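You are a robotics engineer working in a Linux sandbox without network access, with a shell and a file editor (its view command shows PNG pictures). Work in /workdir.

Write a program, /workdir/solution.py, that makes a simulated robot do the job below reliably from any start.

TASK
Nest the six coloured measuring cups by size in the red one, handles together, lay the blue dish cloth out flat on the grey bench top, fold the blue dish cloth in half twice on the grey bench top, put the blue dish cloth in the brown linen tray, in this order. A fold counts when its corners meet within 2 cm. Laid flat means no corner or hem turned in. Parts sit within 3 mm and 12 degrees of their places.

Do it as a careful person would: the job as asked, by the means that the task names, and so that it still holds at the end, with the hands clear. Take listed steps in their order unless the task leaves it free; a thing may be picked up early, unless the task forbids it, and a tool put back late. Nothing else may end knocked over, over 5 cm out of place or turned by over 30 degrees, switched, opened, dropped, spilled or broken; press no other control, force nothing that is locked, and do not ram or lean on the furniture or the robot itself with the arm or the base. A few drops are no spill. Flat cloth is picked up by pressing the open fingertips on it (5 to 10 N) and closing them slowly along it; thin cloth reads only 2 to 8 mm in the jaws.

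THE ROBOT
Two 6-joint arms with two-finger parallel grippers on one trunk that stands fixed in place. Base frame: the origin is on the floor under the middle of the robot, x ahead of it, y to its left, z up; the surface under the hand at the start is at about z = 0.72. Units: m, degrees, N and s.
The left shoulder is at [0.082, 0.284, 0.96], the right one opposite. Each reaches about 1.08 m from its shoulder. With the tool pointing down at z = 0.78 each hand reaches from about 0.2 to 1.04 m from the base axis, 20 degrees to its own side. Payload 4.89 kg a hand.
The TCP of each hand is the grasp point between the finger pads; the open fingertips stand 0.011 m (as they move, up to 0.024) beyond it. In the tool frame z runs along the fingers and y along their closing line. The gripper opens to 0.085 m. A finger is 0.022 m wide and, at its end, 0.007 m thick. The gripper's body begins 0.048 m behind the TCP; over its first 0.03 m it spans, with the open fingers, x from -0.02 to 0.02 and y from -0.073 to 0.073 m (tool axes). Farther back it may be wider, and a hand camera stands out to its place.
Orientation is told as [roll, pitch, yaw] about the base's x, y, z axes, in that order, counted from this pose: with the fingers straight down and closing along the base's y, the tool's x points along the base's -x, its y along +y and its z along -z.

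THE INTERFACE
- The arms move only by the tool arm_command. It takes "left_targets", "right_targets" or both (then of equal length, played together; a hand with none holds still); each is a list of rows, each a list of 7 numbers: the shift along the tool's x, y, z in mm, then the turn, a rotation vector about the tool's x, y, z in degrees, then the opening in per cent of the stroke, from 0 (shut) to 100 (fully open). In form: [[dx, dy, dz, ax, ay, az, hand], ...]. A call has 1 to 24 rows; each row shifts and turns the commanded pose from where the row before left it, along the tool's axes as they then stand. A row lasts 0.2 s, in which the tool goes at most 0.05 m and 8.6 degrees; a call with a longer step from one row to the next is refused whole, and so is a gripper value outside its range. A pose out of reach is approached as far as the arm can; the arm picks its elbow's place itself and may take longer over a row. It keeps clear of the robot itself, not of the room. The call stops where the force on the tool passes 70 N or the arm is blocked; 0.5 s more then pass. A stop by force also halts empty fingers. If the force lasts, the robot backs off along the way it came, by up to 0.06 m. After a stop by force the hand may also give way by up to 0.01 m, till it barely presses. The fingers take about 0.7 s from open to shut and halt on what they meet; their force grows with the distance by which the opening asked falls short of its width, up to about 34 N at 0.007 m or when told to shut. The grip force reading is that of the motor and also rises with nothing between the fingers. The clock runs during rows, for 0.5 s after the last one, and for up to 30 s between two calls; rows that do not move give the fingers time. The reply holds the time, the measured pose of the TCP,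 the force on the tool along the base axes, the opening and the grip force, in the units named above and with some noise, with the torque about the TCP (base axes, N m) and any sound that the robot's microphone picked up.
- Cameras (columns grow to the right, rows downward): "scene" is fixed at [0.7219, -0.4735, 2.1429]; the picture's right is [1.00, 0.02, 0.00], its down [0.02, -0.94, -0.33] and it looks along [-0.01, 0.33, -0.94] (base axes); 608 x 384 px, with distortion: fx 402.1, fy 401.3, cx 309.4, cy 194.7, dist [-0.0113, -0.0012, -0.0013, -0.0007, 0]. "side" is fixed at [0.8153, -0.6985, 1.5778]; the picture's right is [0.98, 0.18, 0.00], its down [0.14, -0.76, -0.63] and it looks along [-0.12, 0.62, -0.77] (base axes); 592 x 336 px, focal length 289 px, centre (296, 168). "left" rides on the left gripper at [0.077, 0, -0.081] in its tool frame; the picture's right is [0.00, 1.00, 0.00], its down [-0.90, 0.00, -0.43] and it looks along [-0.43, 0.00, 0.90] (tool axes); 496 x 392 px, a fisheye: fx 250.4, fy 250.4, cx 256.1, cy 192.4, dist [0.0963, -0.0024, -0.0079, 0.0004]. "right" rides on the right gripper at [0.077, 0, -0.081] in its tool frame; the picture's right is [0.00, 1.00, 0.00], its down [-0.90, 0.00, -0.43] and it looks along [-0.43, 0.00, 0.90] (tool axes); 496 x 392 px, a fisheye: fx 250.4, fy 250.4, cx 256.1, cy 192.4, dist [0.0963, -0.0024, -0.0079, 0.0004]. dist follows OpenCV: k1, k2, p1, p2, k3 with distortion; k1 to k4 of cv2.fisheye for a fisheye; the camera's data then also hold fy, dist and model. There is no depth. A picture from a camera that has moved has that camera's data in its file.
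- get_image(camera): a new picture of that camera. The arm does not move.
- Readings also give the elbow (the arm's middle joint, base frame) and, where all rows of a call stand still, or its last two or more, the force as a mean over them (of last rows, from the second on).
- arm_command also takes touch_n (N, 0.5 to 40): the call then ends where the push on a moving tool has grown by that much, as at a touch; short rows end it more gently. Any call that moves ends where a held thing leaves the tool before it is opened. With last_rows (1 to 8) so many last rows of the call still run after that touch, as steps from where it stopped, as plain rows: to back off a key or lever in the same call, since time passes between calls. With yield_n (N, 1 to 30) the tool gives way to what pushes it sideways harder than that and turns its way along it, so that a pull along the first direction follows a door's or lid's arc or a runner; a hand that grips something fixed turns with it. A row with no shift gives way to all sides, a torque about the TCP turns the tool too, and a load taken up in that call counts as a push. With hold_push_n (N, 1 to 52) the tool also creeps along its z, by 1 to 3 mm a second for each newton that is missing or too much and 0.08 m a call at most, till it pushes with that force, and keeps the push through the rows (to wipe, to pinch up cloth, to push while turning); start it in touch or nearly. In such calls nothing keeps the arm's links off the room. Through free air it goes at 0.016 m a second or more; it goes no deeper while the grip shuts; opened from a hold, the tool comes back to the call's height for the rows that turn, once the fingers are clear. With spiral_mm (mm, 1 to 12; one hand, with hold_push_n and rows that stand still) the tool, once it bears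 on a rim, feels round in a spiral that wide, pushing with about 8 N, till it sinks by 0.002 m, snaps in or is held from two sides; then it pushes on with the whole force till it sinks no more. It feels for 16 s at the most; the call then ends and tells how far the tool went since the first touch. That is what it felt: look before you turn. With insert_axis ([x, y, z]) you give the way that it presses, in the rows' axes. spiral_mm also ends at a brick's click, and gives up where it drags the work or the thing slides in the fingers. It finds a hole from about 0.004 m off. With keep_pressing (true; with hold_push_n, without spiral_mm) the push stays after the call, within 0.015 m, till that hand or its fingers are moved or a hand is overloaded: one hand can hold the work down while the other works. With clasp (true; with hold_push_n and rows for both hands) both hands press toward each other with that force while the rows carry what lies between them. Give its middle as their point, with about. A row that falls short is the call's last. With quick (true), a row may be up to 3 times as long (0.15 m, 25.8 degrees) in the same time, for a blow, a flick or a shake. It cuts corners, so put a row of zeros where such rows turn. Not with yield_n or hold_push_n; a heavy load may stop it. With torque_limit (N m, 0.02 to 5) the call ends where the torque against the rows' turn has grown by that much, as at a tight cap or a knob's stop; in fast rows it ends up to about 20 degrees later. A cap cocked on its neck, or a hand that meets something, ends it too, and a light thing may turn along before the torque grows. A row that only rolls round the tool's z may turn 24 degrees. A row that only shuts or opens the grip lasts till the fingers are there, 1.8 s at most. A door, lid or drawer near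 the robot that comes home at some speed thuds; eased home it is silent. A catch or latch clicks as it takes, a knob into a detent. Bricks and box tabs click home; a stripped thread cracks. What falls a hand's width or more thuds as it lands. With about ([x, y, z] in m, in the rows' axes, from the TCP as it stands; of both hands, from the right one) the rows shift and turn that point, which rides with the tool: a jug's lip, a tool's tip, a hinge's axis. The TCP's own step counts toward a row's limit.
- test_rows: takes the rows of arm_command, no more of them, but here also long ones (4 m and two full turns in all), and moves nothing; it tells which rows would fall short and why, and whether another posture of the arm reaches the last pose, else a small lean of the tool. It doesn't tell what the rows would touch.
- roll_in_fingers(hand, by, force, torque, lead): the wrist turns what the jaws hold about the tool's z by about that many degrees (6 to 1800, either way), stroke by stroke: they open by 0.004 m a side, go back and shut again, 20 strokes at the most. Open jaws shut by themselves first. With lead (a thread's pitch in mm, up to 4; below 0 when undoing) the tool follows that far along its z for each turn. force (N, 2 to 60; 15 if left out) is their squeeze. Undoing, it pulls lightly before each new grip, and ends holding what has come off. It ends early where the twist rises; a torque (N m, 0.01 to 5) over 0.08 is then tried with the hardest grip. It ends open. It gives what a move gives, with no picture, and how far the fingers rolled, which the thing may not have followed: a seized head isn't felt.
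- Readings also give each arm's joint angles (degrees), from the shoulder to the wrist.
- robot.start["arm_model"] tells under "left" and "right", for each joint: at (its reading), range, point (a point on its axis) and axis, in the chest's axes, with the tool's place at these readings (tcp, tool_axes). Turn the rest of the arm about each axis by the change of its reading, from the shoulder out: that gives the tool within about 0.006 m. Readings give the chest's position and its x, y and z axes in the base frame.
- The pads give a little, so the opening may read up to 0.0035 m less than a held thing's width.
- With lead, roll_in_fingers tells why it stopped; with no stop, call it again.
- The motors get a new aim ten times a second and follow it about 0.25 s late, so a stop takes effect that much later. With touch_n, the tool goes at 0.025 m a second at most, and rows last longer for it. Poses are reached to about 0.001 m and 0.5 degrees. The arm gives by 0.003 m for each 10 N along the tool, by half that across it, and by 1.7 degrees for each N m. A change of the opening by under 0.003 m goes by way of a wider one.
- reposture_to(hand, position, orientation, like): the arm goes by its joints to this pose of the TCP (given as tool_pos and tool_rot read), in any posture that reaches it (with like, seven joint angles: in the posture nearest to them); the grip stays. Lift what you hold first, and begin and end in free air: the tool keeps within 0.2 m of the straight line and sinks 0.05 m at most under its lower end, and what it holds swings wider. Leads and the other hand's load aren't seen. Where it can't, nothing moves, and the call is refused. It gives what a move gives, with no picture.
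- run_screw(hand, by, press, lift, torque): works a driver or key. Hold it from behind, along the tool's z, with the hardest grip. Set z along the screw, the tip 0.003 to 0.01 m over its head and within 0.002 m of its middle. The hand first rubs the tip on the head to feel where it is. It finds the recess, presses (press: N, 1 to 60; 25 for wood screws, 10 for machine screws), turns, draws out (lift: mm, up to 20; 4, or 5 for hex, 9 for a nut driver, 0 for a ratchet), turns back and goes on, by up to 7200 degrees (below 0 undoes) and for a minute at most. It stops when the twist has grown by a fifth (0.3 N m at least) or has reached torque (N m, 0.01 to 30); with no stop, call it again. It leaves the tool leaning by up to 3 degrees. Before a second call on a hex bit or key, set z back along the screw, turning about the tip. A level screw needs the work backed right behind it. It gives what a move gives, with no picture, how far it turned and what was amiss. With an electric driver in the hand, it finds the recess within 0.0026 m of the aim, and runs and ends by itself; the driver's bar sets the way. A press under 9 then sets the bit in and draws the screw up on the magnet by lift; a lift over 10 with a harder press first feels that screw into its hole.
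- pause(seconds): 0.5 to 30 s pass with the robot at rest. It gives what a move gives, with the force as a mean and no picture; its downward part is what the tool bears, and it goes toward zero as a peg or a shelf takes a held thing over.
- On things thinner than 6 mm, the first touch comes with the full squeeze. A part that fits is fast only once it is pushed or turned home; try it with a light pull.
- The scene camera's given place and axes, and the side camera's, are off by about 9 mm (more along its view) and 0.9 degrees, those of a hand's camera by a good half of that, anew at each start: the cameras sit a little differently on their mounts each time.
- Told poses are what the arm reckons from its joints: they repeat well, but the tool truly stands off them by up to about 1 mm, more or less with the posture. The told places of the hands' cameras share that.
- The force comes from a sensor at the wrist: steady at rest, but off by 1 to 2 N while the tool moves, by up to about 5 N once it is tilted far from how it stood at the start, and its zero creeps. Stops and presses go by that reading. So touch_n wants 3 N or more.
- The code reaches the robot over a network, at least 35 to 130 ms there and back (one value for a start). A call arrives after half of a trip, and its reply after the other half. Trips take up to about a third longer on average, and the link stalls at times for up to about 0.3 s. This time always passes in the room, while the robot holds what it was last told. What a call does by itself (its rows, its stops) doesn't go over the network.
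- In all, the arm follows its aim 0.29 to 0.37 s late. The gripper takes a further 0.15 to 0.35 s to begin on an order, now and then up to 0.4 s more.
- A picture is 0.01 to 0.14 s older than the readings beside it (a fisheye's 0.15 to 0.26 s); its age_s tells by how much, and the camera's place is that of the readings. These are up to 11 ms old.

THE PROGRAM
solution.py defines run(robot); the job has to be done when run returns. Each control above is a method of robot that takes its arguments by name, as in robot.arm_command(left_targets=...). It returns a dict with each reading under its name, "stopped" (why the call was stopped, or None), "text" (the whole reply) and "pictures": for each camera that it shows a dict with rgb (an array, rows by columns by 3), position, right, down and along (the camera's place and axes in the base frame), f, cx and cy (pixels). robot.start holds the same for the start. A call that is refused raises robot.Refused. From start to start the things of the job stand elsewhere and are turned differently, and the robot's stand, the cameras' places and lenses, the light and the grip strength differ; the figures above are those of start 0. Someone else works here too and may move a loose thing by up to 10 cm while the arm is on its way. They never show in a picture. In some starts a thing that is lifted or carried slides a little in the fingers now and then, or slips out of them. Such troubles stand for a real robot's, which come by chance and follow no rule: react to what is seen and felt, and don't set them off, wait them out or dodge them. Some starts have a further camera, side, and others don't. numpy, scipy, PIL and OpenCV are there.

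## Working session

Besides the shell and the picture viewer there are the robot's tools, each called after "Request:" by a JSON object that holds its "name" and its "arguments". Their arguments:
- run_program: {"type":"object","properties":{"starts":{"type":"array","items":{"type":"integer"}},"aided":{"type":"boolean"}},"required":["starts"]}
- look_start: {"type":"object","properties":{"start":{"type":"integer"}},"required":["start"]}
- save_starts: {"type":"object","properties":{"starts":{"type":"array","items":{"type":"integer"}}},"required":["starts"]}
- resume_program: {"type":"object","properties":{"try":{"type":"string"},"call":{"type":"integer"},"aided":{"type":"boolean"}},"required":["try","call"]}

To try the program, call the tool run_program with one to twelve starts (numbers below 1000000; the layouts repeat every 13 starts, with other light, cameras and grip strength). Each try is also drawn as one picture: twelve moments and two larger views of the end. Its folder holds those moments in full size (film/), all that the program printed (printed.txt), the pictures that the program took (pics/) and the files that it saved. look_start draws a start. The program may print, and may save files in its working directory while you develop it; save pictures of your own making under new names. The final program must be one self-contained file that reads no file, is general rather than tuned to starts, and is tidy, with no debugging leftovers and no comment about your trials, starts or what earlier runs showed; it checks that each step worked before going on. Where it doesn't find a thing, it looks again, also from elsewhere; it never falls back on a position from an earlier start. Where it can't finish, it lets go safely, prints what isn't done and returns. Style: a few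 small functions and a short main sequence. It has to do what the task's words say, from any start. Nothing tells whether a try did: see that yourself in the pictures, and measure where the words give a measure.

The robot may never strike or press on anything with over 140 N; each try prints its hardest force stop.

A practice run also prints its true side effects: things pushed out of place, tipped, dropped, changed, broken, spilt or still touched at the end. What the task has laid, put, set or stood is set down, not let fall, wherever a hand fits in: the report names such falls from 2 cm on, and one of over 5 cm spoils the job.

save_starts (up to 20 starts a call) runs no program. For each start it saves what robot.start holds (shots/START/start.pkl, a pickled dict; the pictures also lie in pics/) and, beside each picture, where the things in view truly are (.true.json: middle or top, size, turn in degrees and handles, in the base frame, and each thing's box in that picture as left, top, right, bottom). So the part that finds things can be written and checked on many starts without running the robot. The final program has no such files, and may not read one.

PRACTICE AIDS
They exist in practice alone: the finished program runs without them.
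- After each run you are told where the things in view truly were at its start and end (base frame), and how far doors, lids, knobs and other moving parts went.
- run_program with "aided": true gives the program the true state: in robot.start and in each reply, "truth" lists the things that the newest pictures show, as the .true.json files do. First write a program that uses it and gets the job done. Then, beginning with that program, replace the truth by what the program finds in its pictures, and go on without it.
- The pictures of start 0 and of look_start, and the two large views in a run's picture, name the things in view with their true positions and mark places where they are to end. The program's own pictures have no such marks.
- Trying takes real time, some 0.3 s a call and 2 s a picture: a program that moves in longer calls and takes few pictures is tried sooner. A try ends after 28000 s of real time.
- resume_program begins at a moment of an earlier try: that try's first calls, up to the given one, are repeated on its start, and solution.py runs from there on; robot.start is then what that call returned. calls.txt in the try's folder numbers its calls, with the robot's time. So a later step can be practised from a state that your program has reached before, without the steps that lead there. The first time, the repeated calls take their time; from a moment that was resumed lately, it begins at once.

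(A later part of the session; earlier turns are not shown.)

```bash
cd /workdir && ls && wc -l src/*.py && cat mk.sh && cat src/cup_do.py
```

```text
an.py
bites.py
closeups.py
corners.py
crop.py
cupoff.py
data.py
drift.py
driftset.pkl
e1.py
e2.py
earset.pkl
earset.py
eartest.py
ed.py
fl.sh
holds.py
laid1.py
lay.py
layers.py
lib0.py
lint.py
loadlog.py
logsheet.py
mk.sh
mock.py
old
orient.py
ph.sh
pics
pv.py
row.py
runs
sheet.py
shots
sm.sh
solution.py
src
st.sh
stacks.py
stackset.pkl
stackset.py
start0
svset.pkl
svset.py
svtest.py
t10.py
t11.py
t12.py
t13.py
t14.py
t15.py
t16.py
t17.py
t18.py
t19.py
t2.py
t20.py
t21.py
t22.py
t23.py
t3.py
t4.py
t5.py
t6.py
t7.py
t8.py
t9.py
t_cup.py
tips.pkl
tipset.py
tipshow.py
tiptest.py
tops.py
trays.py
tuck.py
tuck2.py
view
zoom.py
   158 src/base.py
   105 src/bench.py
    67 src/calib.py
    53 src/cam.py
   256 src/cloth_do.py
   199 src/cloth_see.py
   325 src/cup_do.py
   200 src/cup_see.py
   196 src/dbg.py
    10 src/expA.py
    19 src/expB.py
    21 src/expC.py
    17 src/expD.py
    29 src/expE.py
    30 src/expF.py
    15 src/expG.py
    52 src/expH.py
     6 src/expI.py
    18 src/expJ.py
    14 src/expK.py
    27 src/expL.py
     8 src/expM.py
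    29 src/expN.py
    26 src/expO.py
    10 src/expP.py
    15 src/expQ.py
    16 src/expR.py
    18 src/expS.py
    32 src/exph.py
    41 src/eyes.py
   140 src/flat.py
   254 src/fold.py
    38 src/main.py
    61 src/reach.py
  2505 total
#!/bin/bash
# mk.sh extra files...  -> solution.py ; lib0.py
cd /workdir
CORE="src/base.py src/cam.py src/reach.py src/calib.py src/eyes.py src/cup_see.py src/bench.py src/cup_do.py src/cloth_see.py src/cloth_do.py src/fold.py src/flat.py"
cat $CORE > lib0.py
cat $CORE "$@" > solution.py
python -c "import ast;ast.parse(open('solution.py').read())"
python lint.py


# ---- Nesting the cups

GRIP_DEPTH = 0.013                     # how far the fingertips reach down a cup's side
ABOVE_CUPS = 0.11                      # what is this high over the bench passes over all cups
PLAY = 0.0012                          # between a nested cup and the one round it
SEARCH = [(-0.07, 0), (-0.16, 0.12), (-0.16, -0.16), (0.1, 0.12), (0.1, -0.16), (-0.1, -0.42)]


def rim_grip(cup, spin, lean):
    """The tool pose that holds a cup across its rim."""
    rot = cup.axes @ turn(UP, spin) @ turn([0, 1, 0], lean) @ DOWN
    return cup.rim + (GRIP_DEPTH - tip_reach(2 * CUPS[cup.name].radius)) * rot[:, 2], rot


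def tipping_axis(cup):
    """The level axis about which a cup has fallen over."""
    return unit(np.cross(UP, cup.axes[:, 2]) if tilt_of(cup) < 140 else level(cup.axes[:, 0]))


def waist_grip(cup, side, lean, roll=0):
    """The tool pose that holds a fallen cup by its waist, leaning toward its mouth and rolled about its axis."""
    across, along = np.array([tipping_axis(cup), turn(tipping_axis(cup), lean) @ -UP]) @ turn(cup.axes[:, 2], roll)
    waist = cup.rim - CUP_HEIGHT / 2 * cup.axes[:, 2]
    return (waist + (0.009 - tip_reach(2 * CUPS[cup.name].radius)) * along,
            np.stack([np.cross(side * across, along), side * across, along], axis=1))


def cup_gap(cup):
    return min(2 * CUPS[cup.name].radius + 0.014, STROKE)


def finger_points(pos, rot, gap):
    """Points on the outside of both fingers, from their tips back to the gripper's body."""
    tip = tip_reach(gap)
    shape = [(gap / 2, tip), (gap / 2 + 0.008, tip), (gap / 2 + 0.014, tip - 0.02), (gap / 2 + 0.03, tip - 0.05)]
    return pos + np.array([[x, side * y, z] for x in (-0.011, 0, 0.011) for side in (1, -1) for y, z in shape]) @ rot.T


def cup_distance(cups, points):
    """How far each point is from the nearest of these cups."""
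    distances = []
    for cup in cups:
        x, y, z = ((points - cup.rim) @ cup.axes).T
        distances.append(np.max([np.hypot(x, y) - CUPS[cup.name].radius, z, -CUP_HEIGHT - z], axis=0))
        distances.append(np.max([np.abs(y) - HANDLE[1], x - HANDLE[0], -x, z, -HANDLE[2] - z], axis=0))
    return np.min(distances, axis=0)


def strain(pose, cup, neighbours):
    """Zero if the left hand reaches this grip on a cup and is clear of the bench and the other cups."""
    pos, rot = pose
    balls = pos + HAND_BALLS[2:, :3] @ rot.T
    room = np.r_[np.minimum(cup_distance(neighbours, balls), balls[:, 2] - lowest(cup)) - HAND_BALLS[2:, 3],
                 cup_distance(neighbours, finger_points(pos, rot, cup_gap(cup)))]
    beyond = max(stretch("left", p, rot) for p in (pos, pos - 0.04 * rot[:, 2])) - FULL_STRETCH
    wound = abs(wrist_roll("left", pos, rot)) - FULL_ROLL + 6
    return 400 * max(0.012 - room.min(), 0) + 500 * max(beyond, 0) + 3 * max(wound, 0)


def choose_grip(cup, neighbours, nest):
    """The spin and lean of the rim grip that suits best, both here and over the nest."""
    def cost(grip):
        here, over = rim_grip(cup, *grip), cup._replace(rim=nest.rim + 0.05 * UP, axes=nest.axes)
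        return (abs(grip[0]) / 40 + abs(grip[1]) / 15 + 2 * here[1][2, 2] ** 3
                + strain(here, cup, neighbours) + strain(rim_grip(over, *grip), over, neighbours))

    spins = [flip + spin for flip in (0, 180) for spin in (-35, -18, 0, 18, 35)]
    return min(itertools.product(spins, range(-30, 31, 6)), key=cost)


def bare_spots(colours, bench):
    """The places near the cups that lie farthest from any change of colour."""
    x, y = np.meshgrid(np.arange(bench.edge, bench.edge + 0.4, 0.004), np.arange(-0.3, 0.25, 0.004) + bench.cups[1])
    grid = np.stack([x, y, np.full(x.shape, BENCH_Z + 0.006)], axis=-1)
    tint = colours.vivid[..., None] * np.stack([np.cos(np.radians(colours.hue)), np.sin(np.radians(colours.hue))], axis=-1)
    layers = colours.view.sample(grid, np.dstack([tint, 1 - colours.black]).astype(np.float32))
    change = cv2.morphologyEx(cv2.blur(layers, (3, 3)), cv2.MORPH_GRADIENT, np.ones((5, 5))).max(axis=2)
    room = ndimage.distance_transform_edt(np.pad((change < 0.15) & (layers[..., 2] > 0.5), 1))[1:-1, 1:-1][::5, ::5]
    return grid[::5, ::5][room >= min(11, 0.9 * room.max())]


class Nester:
    """Nests the cups with the left hand."""

    def __init__(self, rig, bench):
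        self.rig, self.bench = rig, bench
        self.cups, self.nest = {}, ["red"]
        self.drift = np.zeros(3)               # of the nest's top cup from the red one's axis
        self.held, self.tried = None, []       # a cup in the tool's frame; tool axes that didn't get hold of a fallen cup

    def pose(self):
        return self.rig.pos("left"), self.rig.rot("left")

    def in_hand(self):
        pos, rot = self.pose()
        return self.held._replace(rim=pos + rot @ self.held.rim, axes=rot @ self.held.axes)

    def hold(self, cup):
        pos, rot = self.pose()
        self.held = cup._replace(rim=(cup.rim - pos) @ rot, axes=rot.T @ cup.axes)

    def holding(self):
        return abs(self.rig.width("left") - 2 * CUPS[self.held.name].radius + 0.002) < 0.005

    def pose_for(self, rim, axes):
        """The tool pose that brings the held cup to this place."""
        rot = axes @ self.held.axes.T
        return rim - rot @ self.held.rim, rot

    def neighbours(self, name):
        return [cup for cup in self.cups.values() if cup.name != name]

    def colours(self, view):
        """A picture's colours; the cup in the hand is measured anew and then blanked out."""
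        colours = Colours(view)
        if self.held:
            cup = refine_cup(colours, self.in_hand(), (16, 12, 8, 5, 3, 2))
            if cup.fit > 0.4:
                self.hold(cup)
            colours.black[silhouette(view, self.in_hand()) > 0] = 1
        return colours

    def find(self, colours, name):
        """Notes a cup's pose if the picture shows it."""
        depth = self.nest.index(name) if name in self.nest else 0
        cup = find_cup(colours, name, BENCH_Z + NEST_STEP * (depth + bool(depth)), depth > 0)
        if cup and cup.fit > 0.5:
            self.cups[name] = cup
            return cup

    def search(self, name):
        """Looks over the bench from several places till the cup shows; notes the loose cups on the way."""
        for shift in SEARCH:
            colours = self.colours(self.rig.look("left", self.bench.cups + [*shift, 0], 0.42))
            wanted = [name] if self.held else [n for n in CUPS if n == name or n not in self.nest]
            if name in [n for n in wanted if self.find(colours, n)]:
                return self.cups[name]
        raise Stuck(f"the {name} cup is nowhere in sight")

    def inspect(self, name):
        """A cup's pose from a close look; with a cup in the hand the look goes past that one."""
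        cup = self.cups.get(name)
        for _ in range(6):
            aim = cup or self.search(name)
            yaw = bearing(aim.axes[:, 0])
            target = aim.rim + 0.11 * heading(yaw + 90) * bool(self.held)
            cup = self.find(self.colours(self.rig.look("left", target, 0.22 + 0.04 * bool(self.held), yaw)), name)
            if cup and np.linalg.norm(cup.rim - aim.rim) < 0.03:
                return cup
        raise Stuck(f"the {name} cup can't be made out")

    def rise(self):
        """Takes the hand, and what it holds, up over all cups."""
        pos, rot = self.pose()
        low = lowest(self.in_hand()) if self.held else pos[2] - 0.04
        up = pos + max(BENCH_Z + ABOVE_CUPS - low, 0) * UP
        self.rig.move({"left": [(pos + 0.3 * (up - pos), None, None), (up, leaned("left", up, rot), None)]}, step=0.025)

    def carry(self, rim, axes):
        """Takes the held cup across at its height, then down to this place; tells whether it is still held."""
        pos, rot = self.pose_for(rim, axes)
        over = level(pos) + max(pos[2], self.rig.pos("left")[2]) * UP
        self.rig.move({"left": [(over, leaned("left", over, rot), None), (pos, rot, None)] + STILL * 2}, step=0.035)
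        return self.holding()

    def take(self, cup, grip):
        """Grips a cup after a last look at it and lifts it; tells whether the hand has it."""
        rig, (pos, rot) = self.rig, grip(cup)
        rig.go("left", pos - 0.09 * rot[:, 2], leaned("left", pos - 0.09 * rot[:, 2], rot), cup_gap(cup))
        for _ in range(3):
            rig.move({"left": [(pos - 0.035 * rot[:, 2] * (1 + (tilt_of(cup) > 50)), rot, None)] + STILL * 2})
            colours = Colours(rig.view("left"))
            cup = refine_cup(colours, cup, (12, 8, 5, 3, 2))
            if cup.fit < 0.45:
                return False
            aimed, (pos, rot) = pos, grip(cup)
            if np.linalg.norm(pos - aimed) < 0.006:
                break
        rig.go("left", pos - 0.02 * rot[:, 2] * (1 + (tilt_of(cup) > 50)), rot)
        if rig.go("left", pos, step=0.005, touch_n=4) or np.linalg.norm(rig.pos("left") - pos) > 0.003:
            return False
        rig.go("left", gap=0.0)
        self.hold(cup)
        if self.holding():
            self.rise()
        return self.holding()

    def release(self):
        """Opens the fingers and draws them back, then up."""
        pos, rot = self.pose()
        gap = min(self.rig.width("left") + 0.016, STROKE)
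        self.rig.move({"left": [(None, None, gap), *STILL, (pos - 0.04 * rot[:, 2], None, None)]}, step=0.02)
        self.held = None
        self.rise()
        self.rig.go("left", gap=STROKE)

    def set_down(self, place):
        """Lowers the held cup at a place till it touches."""
        if self.carry(place.rim + 0.025 * UP, place.axes):
            self.rig.go("left", self.rig.pos("left") - 0.04 * UP, step=0.005, touch_n=3)
            self.cups[place.name] = self.in_hand()

    def stand_up(self, cup):
        """Sets a fallen cup down on a bare spot: a quarter turn more upright, or else where the hand can do that."""
        neighbours, quarter = self.neighbours(cup.name), min(tilt_of(cup), 94)
        spots = bare_spots(Colours(self.rig.look("left", self.bench.cups - [0.06, 0, 0], 0.45)), self.bench)

        def cost(option):
            side, lean, roll, righting = option
            after = cup._replace(axes=turn(tipping_axis(cup), -righting) @ cup.axes)
            pos, rot = waist_grip(cup, side, lean, roll)
            balls = (pos - cup.rim + HAND_BALLS[:, :3] @ rot.T) @ cup.axes @ after.axes.T + cup.rim
            low = min((balls[2:, 2] - HAND_BALLS[2:, 3]).min() - lowest(after),
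                      finger_points(pos, rot, cup_gap(cup))[:, 2].min() - lowest(cup) + 0.009)
            again = sum(np.trace(rot.T @ tried) > 2.9 for tried in self.tried)
            return (strain((pos, rot), cup, neighbours) + 400 * max(0.012 - low, 0) + 3 * (righting == 0) + again
                    + abs(lean - righting / 2) / 40 + abs(roll) / 10)

        *grip, righting = min(itertools.product((1, -1), range(-30, 61, 5), range(-24, 25, 8), (quarter, 0)), key=cost)
        if not self.take(cup, lambda seen: waist_grip(seen, *grip)):
            return self.tried.append(waist_grip(cup, *grip)[1])
        axes = turn(tipping_axis(cup), -righting) @ cup.axes
        places = [cup._replace(rim=spot + CUP_HEIGHT / 2 * level(turn(UP, yaw) @ axes[:, 2]), axes=turn(UP, yaw) @ axes)
                  for spot in spots[::1 + len(spots) // 40] for yaw in range(0, 360, 20)]
        places = [place._replace(rim=place.rim + (BENCH_Z + 0.006 - lowest(place)) * UP) for place in places]

        def crowding(place):
            regrip = waist_grip(place, 1, 45) if tilt_of(place) > 50 else rim_grip(place, 0, 0)
            room = cup_distance(neighbours, np.vstack(cup_parts(place))).min()
            return (strain(self.pose_for(place.rim, place.axes), place, neighbours) + strain(regrip, place, neighbours)
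                    + 100 * max(0.04 - room, 0))

        place = min(places, key=crowding)
        self.rig.go("left", self.rig.pos("left") + 0.04 * UP, leaned("left", self.rig.pos("left") + 0.04 * UP, self.pose()[1]))
        self.set_down(place)

    def align(self):
        """Brings the held cup over the nest, handle over handle; gives the nest's top cup, or None if the cup is lost."""
        name = self.nest[-1]
        for _ in range(6):
            known = self.cups[name]
            if not self.carry(known.rim + (CUP_HEIGHT + 0.02) * UP, turn(UP, bearing(known.axes[:, 0]))):
                return None
            colours = self.colours(self.rig.view("left"))
            top = refine_cup(colours, known, (10, 6, 4, 3, 2), upright=True, turning=False)
            if top.fit < 0.45 or np.linalg.norm(level(top.rim - known.rim)) > 0.005:
                self.rise()
                self.inspect(name)
            elif np.linalg.norm(level(top.rim - self.in_hand().rim)) < 0.005 and tilt_of(self.in_hand()) < 5:
                self.cups[name] = top
                return top

    def insert(self):
        """Lowers the held cup into the nest till the fingertips are just over it; tells whether it got there."""
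        for _ in range(3):
            try:
                top = self.align()
            except Stuck:
                top = None
            if top is None:
                return False
            pos, rot = self.pose_for(top.rim - self.drift.clip(-PLAY, PLAY), top.axes)
            pos = pos + max(top.rim[2] + 0.002 - finger_points(pos, rot, self.rig.width("left"))[:, 2].min(), 0.006) * UP
            self.rig.go("left", level(pos) + (self.rig.pos("left")[2] - 0.012) * UP, rot)
            self.rig.go("left", pos, step=0.005, touch_n=4)
            if self.rig.pos("left")[2] < pos[2] + 0.008:
                return True
            self.rise()
        return False

    def push_handle(self, cup, by):
        """Pushes a nested cup's turned handle round to the others with the shut fingertips, and squares them all in the jaws."""
        rig, yaw, side = self.rig, bearing(cup.axes[:, 0]), np.sign(by)
        arc = [cup.rim + turn(UP, yaw + angle) @ [0.075, side * 0.0165, tip_reach(0) - 0.007]
               for angle in np.linspace(by + side * 14, 0, 3 + int(abs(by) / 10))]
        astride = cup.rim + 0.075 * heading(yaw) + (0.012 - NEST_STEP * len(self.nest)) * UP
        rig.move({"left": [(arc[0] + height * UP, down(yaw), 0.0) for height in (0.06, 0.02, 0.02)]})
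        rig.move({"left": [(pos, None, None) for pos in arc]}, step=0.006, touch_n=4)
        rig.move({"left": [(rig.pos("left") + 0.03 * UP, None, None), (astride + 0.05 * UP, None, 0.07)] + STILL * 3})
        if not rig.go("left", astride, step=0.005, touch_n=4):
            rig.move({"left": [(None, None, gap) for gap in np.linspace(0.07, 0.02, 11)] + STILL * 3})
        self.release()

    def seated(self, name):
        """Whether a close look shows the cup down in the nest, with its handle on the others, if need be after a push."""
        top = self.cups[self.nest[-1]]
        expected = top._replace(name=name, rim=top.rim + NEST_STEP * UP, nested=True)
        for _ in range(4):
            colours = Colours(self.rig.look("left", expected.rim, 0.17, bearing(top.axes[:, 0])))
            cup = refine_cup(colours, expected._replace(axes=turn(UP, handle_turn(colours, expected)) @ top.axes), (6, 4, 3, 2))
            if cup.fit < 0.45 or np.linalg.norm(cup.rim - expected.rim) > 0.006:
                break
            cup, by = cup._replace(axes=top.axes), wrap(bearing(cup.axes[:, 0]) - bearing(top.axes[:, 0]))
            if abs(by) < 7:
                red = cup._replace(name="red", rim=cup.rim - NEST_STEP * len(self.nest) * UP)
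                red = refine_cup(colours, red, (6, 4, 3, 2), upright=True, turning=False)
                self.cups[name], self.drift = cup, level(cup.rim - red.rim)
                return True
            self.push_handle(cup, by)
        return False

    def add(self, name):
        """Puts a cup into the nest, however often it has to be picked up for that."""
        for _ in range(8):
            cup, lowered = self.inspect(name), False
            if tilt_of(cup) > 50:
                self.stand_up(cup)
            else:
                grip = choose_grip(cup, self.neighbours(name), self.cups[self.nest[-1]])
                if self.take(cup, lambda seen: rim_grip(seen, *grip)) and not (lowered := self.insert()) and self.holding():
                    self.set_down(cup)
            self.release()
            if lowered and self.seated(name):
                return self.nest.append(name)
        raise Stuck(f"the {name} cup isn't nested")


def nest_cups(rig, bench):
    nester = Nester(rig, bench)
    nester.inspect("red")
    for name in list(CUPS)[1:]:
        nester.add(name)
    bench.nest = list(nester.cups.values())
```

```bash
cd /workdir && cat src/fold.py && cat src/main.py
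```

```text
# ---- Folding the cloth and putting it in the tray

Box = namedtuple("Box", "middle yaw depth width filled")
BITE_LEAN, LEAN = 30, 40               # of the hands when they bite a hem, and when they lay it down
CREASE_OVER = 0.031                    # how far the folded cloth's crease is slid over the edge; any farther, and it would droop
OVERHANG, TAB = 0.026, 0.025           # how far a hem is slid over the bench's edge, and how deep the jaws take it
HEM_SPAN, STRIP_SPAN = 0.265, 0.108    # between the hands on an end of the open cloth, and of the cloth folded once
FOLDED = 0.158                         # the length of the cloth's blue part once it is folded in half
ONE_LAYER = 0.00225                    # the most that the jaws read on a single layer
PRESS_GAP = 0.018                      # fingers that press stay apart: shut ones would catch the cloth between their pads
TOW_HEIGHT, TRAIL = 0.085, 0.09        # of the hand that tows the folded cloth, and how far behind it the cloth's end drags


def outline_box(top, near=0.0):
    """The least rectangle round the cloth: its depth lies along the heading yaw, which is within 45 degrees of near."""
    yaw = near + wrap(4 * (cv2.minAreaRect(top.body[:, :2].astype(np.float32))[2] - near)) / 4
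    spots = top.body @ turn(UP, yaw)
    low, high = np.percentile(spots, [0.1, 99.9], axis=0)
    depth, width, _ = high - low + CELL
    return Box(turn(UP, yaw) @ (low + high) / 2, yaw, depth, width, top.area / (depth * width))


def after_slide(corners, start, by, end):
    """The corners once the cloth has been turned that far about the point start, and that has been slid to end."""
    return [c._replace(pos=turn(UP, by) @ level(c.pos - start) + end, hems=c.hems @ turn(UP, -by)) for c in corners]


def end_of(corners):
    """The middle and the yaw of an end of the cloth, by its left and right corner or, once folded, by its right one."""
    if len(corners) == 2:
        return (corners[0].pos + corners[1].pos) / 2, bearing(corners[0].pos - corners[1].pos) - 90
    yaw = wrap(4 * bearing(corners[0].hems[0])) / 4
    return corners[0].pos + (STRIP_SPAN / 2 + 0.03) * heading(yaw + 90), yaw


def slide(rig, points):
    """Presses on the cloth at the first waypoint and slides it through the others."""
    come_down(rig, points[0])
    rig.move({h: STILL * 7 + [(p[h][0] + 0.006 * UP, *p[h][1:]) for p in points[1:]] + STILL for h in points[0]},
             step=0.011, spin=5, hold_push_n=7)
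    rig.move({h: [shifted(rig, h, 0.1 * UP)] for h in points[0]})


def slide_end(rig, middle, yaw, goal, inset, span=HEM_SPAN, facing=IN):
    """Slides the cloth with both hands, pressing that far ahead of the middle of one end, till this lies square at the goal."""
    turn_in(rig, middle + inset * heading(yaw), yaw, facing, PRESS_GAP)
    slide(rig, [pair(point + inset * heading(way), way, span, facing, gap=PRESS_GAP)
                for point, way in ((middle, yaw), (goal, 0))])


def slide_folded(rig, places, gap=STROKE, height=0.004):
    """Presses on the folded cloth with the right hand at the first of these places and yaws, and slides it through the others."""
    slide(rig, [{"right": reached("right", level(place) + (BENCH_Z + height) * UP, down(yaw), gap)} for place, yaw in places])


def jaws_first(path):
    """The same waypoints, a row each, with the openings asked one row earlier: the fingers follow later than the arm."""
    return [(*now[:2], coming[2]) for now, coming in zip(path[:1] + path, path + path[-1:])] + STILL * 2


def bite(rig, hem, yaw, span, facing, lean, hands=HANDS, deeper=0.0):
    """Lifts the overhanging hem on the lower fingers, so that it lies along their pads, and shuts the jaws on it."""
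    def at(depth, height, gap=0.08):
        across = np.cos(np.radians(lean)) * heading(yaw) + np.sin(np.radians(lean)) * UP
        return pair(level(hem) + depth * heading(yaw) + (BENCH_Z + height) * UP + gap / 2 * across, yaw, span, facing, lean, gap)

    rig.move(together([at(0.05, 0.18), at(-0.016, 0.06), *[at(-0.016, -0.029)] * 2], hands))
    rig.move(together([at(0.012 + deeper, -0.029)], hands), step=0.008)
    path = [at(deeper + np.interp(gap, [0.028, 0.06], [0.024, 0.012]), np.interp(gap, [0.028, 0.08], [0.014, -0.029]), gap)
            for gap in np.linspace(0.08, 0, 21)]
    rig.move({h: jaws_first(points) for h, points in together(path, hands).items()})
    return holding(rig) == list(hands)


def slip_out(rig, back):
    """Opens the leaning hands with their lower fingers kept in place, and draws them out from under the cloth."""
    paths = {}
    for h in holding(rig):
        across = rig.rot(h)[:, 1] * np.sign(rig.rot(h)[2, 1])
        paths[h] = jaws_first([(rig.pos(h) + gap / 2 * across, None, gap) for gap in np.linspace(0.005, 0.04, 8)])
        paths[h] += [shifted(rig, h, 0.02 * across + shift) for shift in (back, 1.2 * back + 0.09 * UP)]
    rig.move(paths, step=0.012)


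def drooping_corner(rig, bench, corner, end, length):
    """Where a corner that overhangs would lie if it were flat: that far from the other end of its side."""
    side = unit(level(end.pos - (see_corner(rig, bench, corner) or corner).pos))
    across = np.sign(corner.hems[:, 1].sum()) * np.cross(UP, side)
    return corner._replace(pos=end.pos - length * side, hems=np.array([side, across]))


def hang_over(rig, bench, near, far, span, facing):
    """Slides the cloth till its near end overhangs the bench's edge; gives the near and the far corners there."""
    lengths, goal = [np.linalg.norm(a.pos - b.pos) for a, b in zip(near, far)], bench.at(bench.edge - OVERHANG)
    for _ in range(5):
        if near[0].pos[0] < bench.edge:
            far = [see_corner(rig, bench, corner) for corner in far]
            if None in far:
                break
            near = [drooping_corner(rig, bench, *side) for side in zip(near, far, lengths)]
        middle, yaw = end_of(near)
        if all(abs(corner.pos[0] - goal[0]) < 0.005 for corner in near) and abs(yaw) < 4:
            return near, far
        slide_end(rig, middle, yaw, goal, 0.06 if middle[0] > goal[0] - 0.003 else SIDE - 0.06, span, facing)
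        near, far = after_slide(near, middle, -yaw, goal), after_slide(far, middle, -yaw, goal)
    raise Spoilt("the cloth can't be brought over the bench's edge")


def take_end(rig, middle, yaw, span, facing):
    """Bites the overhanging end with both hands, lifts it and draws its hem straight; gives the hands' distance."""
    turn_in(rig, middle + 0.1 * heading(0), 0, facing, 0.065)
    if not (bite(rig, middle, yaw, span, facing, BITE_LEAN)
            and carry(rig, [pair(middle + 0.06 * heading(yaw) + 0.05 * UP, yaw, span, facing, BITE_LEAN)], 0.02)):
        raise Spoilt("the cloth's end isn't in both hands")
    return pull_taut(rig, span, 1.075 * span, 0.003)


def lay_over(rig, bench, span):
    """Lets the open cloth hang from its bitten hem and lays it out with its other face up."""
    path = [(0.07, 0.2, 10), (0.05, 0.37, 0), (-0.04, 0.36, 0), (-0.04, 0.27, 0), (0.11, 0.18, -15),
            (0.24, 0.06, -LEAN), *[(0.29, 0.011, -LEAN)] * 3]
    if not carry(rig, [pair(bench.at(bench.edge + x, height), 0, span, IN, lean) for x, height, lean in path], 0.03):
        raise Spoilt("the cloth has slipped from a hand")
    slip_out(rig, 0.04 * heading(0) + 0.01 * UP)


def fold(rig, bench, near, far, span, facing, beyond=0.0, picky=False):
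    """Lays the cloth's near end on the far corners, or that little beyond them; gives the far corners."""
    near, far = hang_over(rig, bench, near, far, span, facing)
    middle, yaw = end_of(near)
    span = take_end(rig, middle, yaw, span, facing)
    if picky and max(map(rig.width, HANDS)) > ONE_LAYER:
        lay_over(rig, bench, span)
        raise Doubled("the hem has rolled over in the jaws")
    if not carry(rig, [pair(middle + x * heading(yaw) + height * UP, yaw, span, facing, lean)
                       for x, height, lean in [(0.1, 0.16, 0), *[(0.18, 0.15, -22)] * 3]], 0.02):
        raise Spoilt("the cloth has slipped from a hand")
    far = [closer_corner(rig.view(hand), corner._replace(pos=corner.pos - 0.015 * heading(yaw)))
           for hand, corner in zip(HANDS[-len(far):], far)]
    if None in far:
        raise Spoilt("the far corners don't show")
    middle, yaw = end_of(far)
    path = [(0.1, 0.125, -30), (0.05, 0.085, -LEAN), (0.015, 0.045, -LEAN), *[(0, 0.011, -LEAN)] * 3]
    if not carry(rig, [pair(middle + (beyond - TAB - x) * heading(yaw) + height * UP, yaw, span, facing, lean)
                       for x, height, lean in path], 0.012):
        raise Spoilt("the cloth has slipped from a hand")
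    slip_out(rig, 0.04 * heading(yaw) + 0.01 * UP)
    return far


def met(rig, bench, far, within):
    """The corners on top of a fold, which have to lie neatly and within that distance of the far ones."""
    laid = [see_corner(rig, bench, corner, neat=True) for corner in far]
    if None in laid or max(np.linalg.norm(a.pos - b.pos) for a, b in zip(laid, far)) > within:
        raise Spoilt("the corners of a fold don't meet")
    return laid


def folded_box(rig, bench, aim, width, near=0.0):
    """The outline of the cloth, which has to be that of a tidy fold of this width."""
    top = see_cloth(rig, bench, aim)
    box = outline_box(top, near)
    if not (-0.022 < box.depth - FOLDED < 0.03 and -0.022 < box.width - width < 0.025 and box.filled > 0.85):
        raise Spoilt("the folded cloth is out of shape")
    return box


def fold_twice(rig, bench, ring, picky):
    """Folds the flat cloth in half, turns it, and folds it in half again; gives its outline's box and the kind of its top hem."""
    ring = sorted(ring, key=lambda corner: corner.pos[0])
    near, far = (sorted(end, key=lambda corner: -corner.pos[1]) for end in (ring[:2], ring[2:]))
    corners = fold(rig, bench, near, far, HEM_SPAN, IN, picky=picky)
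    # A tip that the jaws have bent up hardly shows from above, and the second fold would turn it in.
    for corner in corners:
        stroke_out(rig, bench, tip_fault(corner, 0.02))
    corners = met(rig, bench, corners, 0.012)
    folded_box(rig, bench, bench.at(bench.edge + 0.2), SIDE)
    middle, yaw = end_of(corners)
    middle, goal = middle - SIDE / 4 * heading(yaw), bench.at(bench.edge + SIDE / 2 - OVERHANG + 0.004)
    slide_folded(rig, [(middle, yaw), (bench.at(middle[0]), yaw), (bench.at(middle[0]), -92), (goal, -92)])
    far, near = after_slide(corners, middle, -90 - yaw, goal)
    # The outer layer has the longer way round the second crease, which only squeezes flat in the jaws if it has enough length.
    met(rig, bench, fold(rig, bench, [near], [far], STRIP_SPAN, OUT, 0.005), 0.0145)
    return folded_box(rig, bench, bench.at(bench.edge + 0.2), FOLDED), near.kind


def onset(offsets):
    """Where the cloth begins, by the offsets of its points; a few stray ones don't count."""
    if len(offsets) < 500:
        raise Spoilt("the cloth isn't where it was")
    return np.percentile(offsets, 0.4)


def near_side(rig, square):
    """The middle of the folded cloth's near side, from straight above it."""
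    ahead = heading(square.yaw)
    side = square.middle - square.depth / 2 * ahead
    body = quarter_points(rig.look("right", side, 0.27), box_corners(square)[1])
    along, across, _ = ((body - side) @ turn(UP, square.yaw)).T
    return side + onset(along[np.abs(across) < 0.05]) * ahead


def take_folded(rig, bench, square):
    """Presses the folded cloth's crease flat, slides it over the bench's edge and bites it; gives the middle of its open end."""
    side, crease = near_side(rig, square), np.array([bench.edge - CREASE_OVER, bench.board[1] - 0.145, BENCH_Z])
    slide_folded(rig, [(side + 0.016 * heading(square.yaw), square.yaw)], PRESS_GAP, 0.008)
    slide_folded(rig, [(place + SIDE / 4 * heading(yaw), yaw) for place, yaw in ((side, square.yaw), (crease, 0))])
    rig.move({"right": [pair(crease + [0.1, 0, 0.25], 0, 0, IN, gap=0.065)["right"]]})
    if not bite(rig, crease, 0, 0, IN, LEAN, ["right"], CREASE_OVER - 0.022):
        raise Spoilt("the folded cloth isn't in the hand")
    return crease + (SIDE / 2 + 0.004) * heading(0)


def towing_path(tray, start):
    """The waypoints of the hand that swings the folded cloth round its end at start, and tows it in an arc into the tray."""
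    way = bearing(tray.middle - start)
    way += wrap(4 * (tray.yaw - way)) / 4
    chord = level(tray.middle - start) - 0.17 * heading(way)
    bend = wrap(way - bearing(chord))
    ends = [(start, yaw) for yaw in np.arange(-180, way - 2 * bend, 10)]
    ends += [(start + turn(UP, bend * (t - 1)) @ chord * t * np.sinc(bend * t / 180) / np.sinc(bend / 180), way - 2 * bend * (1 - t))
             for t in np.linspace(0, 1, 16)]
    places = [(end + TRAIL * heading(yaw) + TOW_HEIGHT * UP, yaw) for end, yaw in ends]
    places.insert(0, (start - 0.118 * heading(0) + 0.05 * UP, -180))
    places += [(level(tray.middle) + x * heading(way) + (BENCH_Z + height) * UP, way)
               for x, height in ((0, TOW_HEIGHT), (0.028, 0.06), *[(0.042, 0.017)] * 3)]
    return [pair(place, yaw + 180, 0, IN, LEAN) for place, yaw in places], way


def fanned_out(rig, square, kind):
    """How far any layer reaches beyond the top one at the corners. The top one's stripes tell where its hem of that kind lies."""
    corner = box_corners(square._replace(middle=square.middle + 0.009 * UP))[0]
    view = rig.look("right", corner.pos + 0.02 * corner.hems.sum(axis=0), 0.25)
    offsets = (quarter_points(view, corner) - corner.pos) @ corner.hems.T
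    end = onset(offsets[offsets[:, 1] < 0.04, 0])
    across, shifts = np.arange(0.04, 0.11, 0.001), np.arange(-0.005, 0.034, 0.001)
    blue = value_at(blueness(view.rgb), view.pixels(corner.pos + np.outer(end + across, corner.hems[0]) + 0.03 * corner.hems[1]))
    return min(shifts, key=lambda shift: np.sum((weave(0.03, across - shift, kind) - blue) ** 2))


def put_in_tray(rig, bench, square, kind):
    """Tows the folded cloth over the tray's rim and lays it inside. Its end stays on the ground, which keeps its layers together."""
    end = take_folded(rig, bench, square)
    path, way = towing_path(bench.tray, end)
    if not carry(rig, path, 0.012, ["right"]):
        raise Spoilt("the folded cloth has slipped from the hand")
    slip_out(rig, 0.022 * heading(way) + 0.035 * UP)
    square = folded_box(rig, bench, bench.tray.middle, FOLDED, way)
    if np.abs((square.middle - bench.tray.middle) @ turn(UP, way))[:2].max() > 0.028:
        raise Spoilt("the folded cloth lies on the tray's rim")
    if fanned_out(rig, square, kind) > 0.0175:
        raise Spoilt("the corners have come apart on the way to the tray")


# ---- The job

STEPS = ("nest the cups", "lay the cloth out flat", "fold it twice", "put it in the tray")


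def do_job(rig):
    """Does the steps in their order, and tells after each how many stand done."""
    bench = Bench(rig)
    nest_cups(rig, bench)
    picky = True
    for _ in range(7):
        try:
            yield 1
            corners = lay_flat(rig, bench)
            yield 2
            square, kind = fold_twice(rig, bench, corners, picky)
            yield 3
            put_in_tray(rig, bench, square, kind)
            yield 4
            return
        except Spoilt as why:
            print(f"Once more, since {why}.")
            picky = not isinstance(why, Doubled)
            haul(rig, bench)
    raise Stuck("the cloth keeps coming undone")


def run(robot):
    rig, done = Rig(robot), 0
    try:
        for done in do_job(rig):
            pass
    except Exception as why:           # whatever ends the job, the hands let go and get clear
        print(f"Stopped, since {why}. Not done: {', '.join(STEPS[done:])}.")
    let_go(rig)
    rig.move({h: [(PARK[h], down(), None)] for h in HANDS})
```

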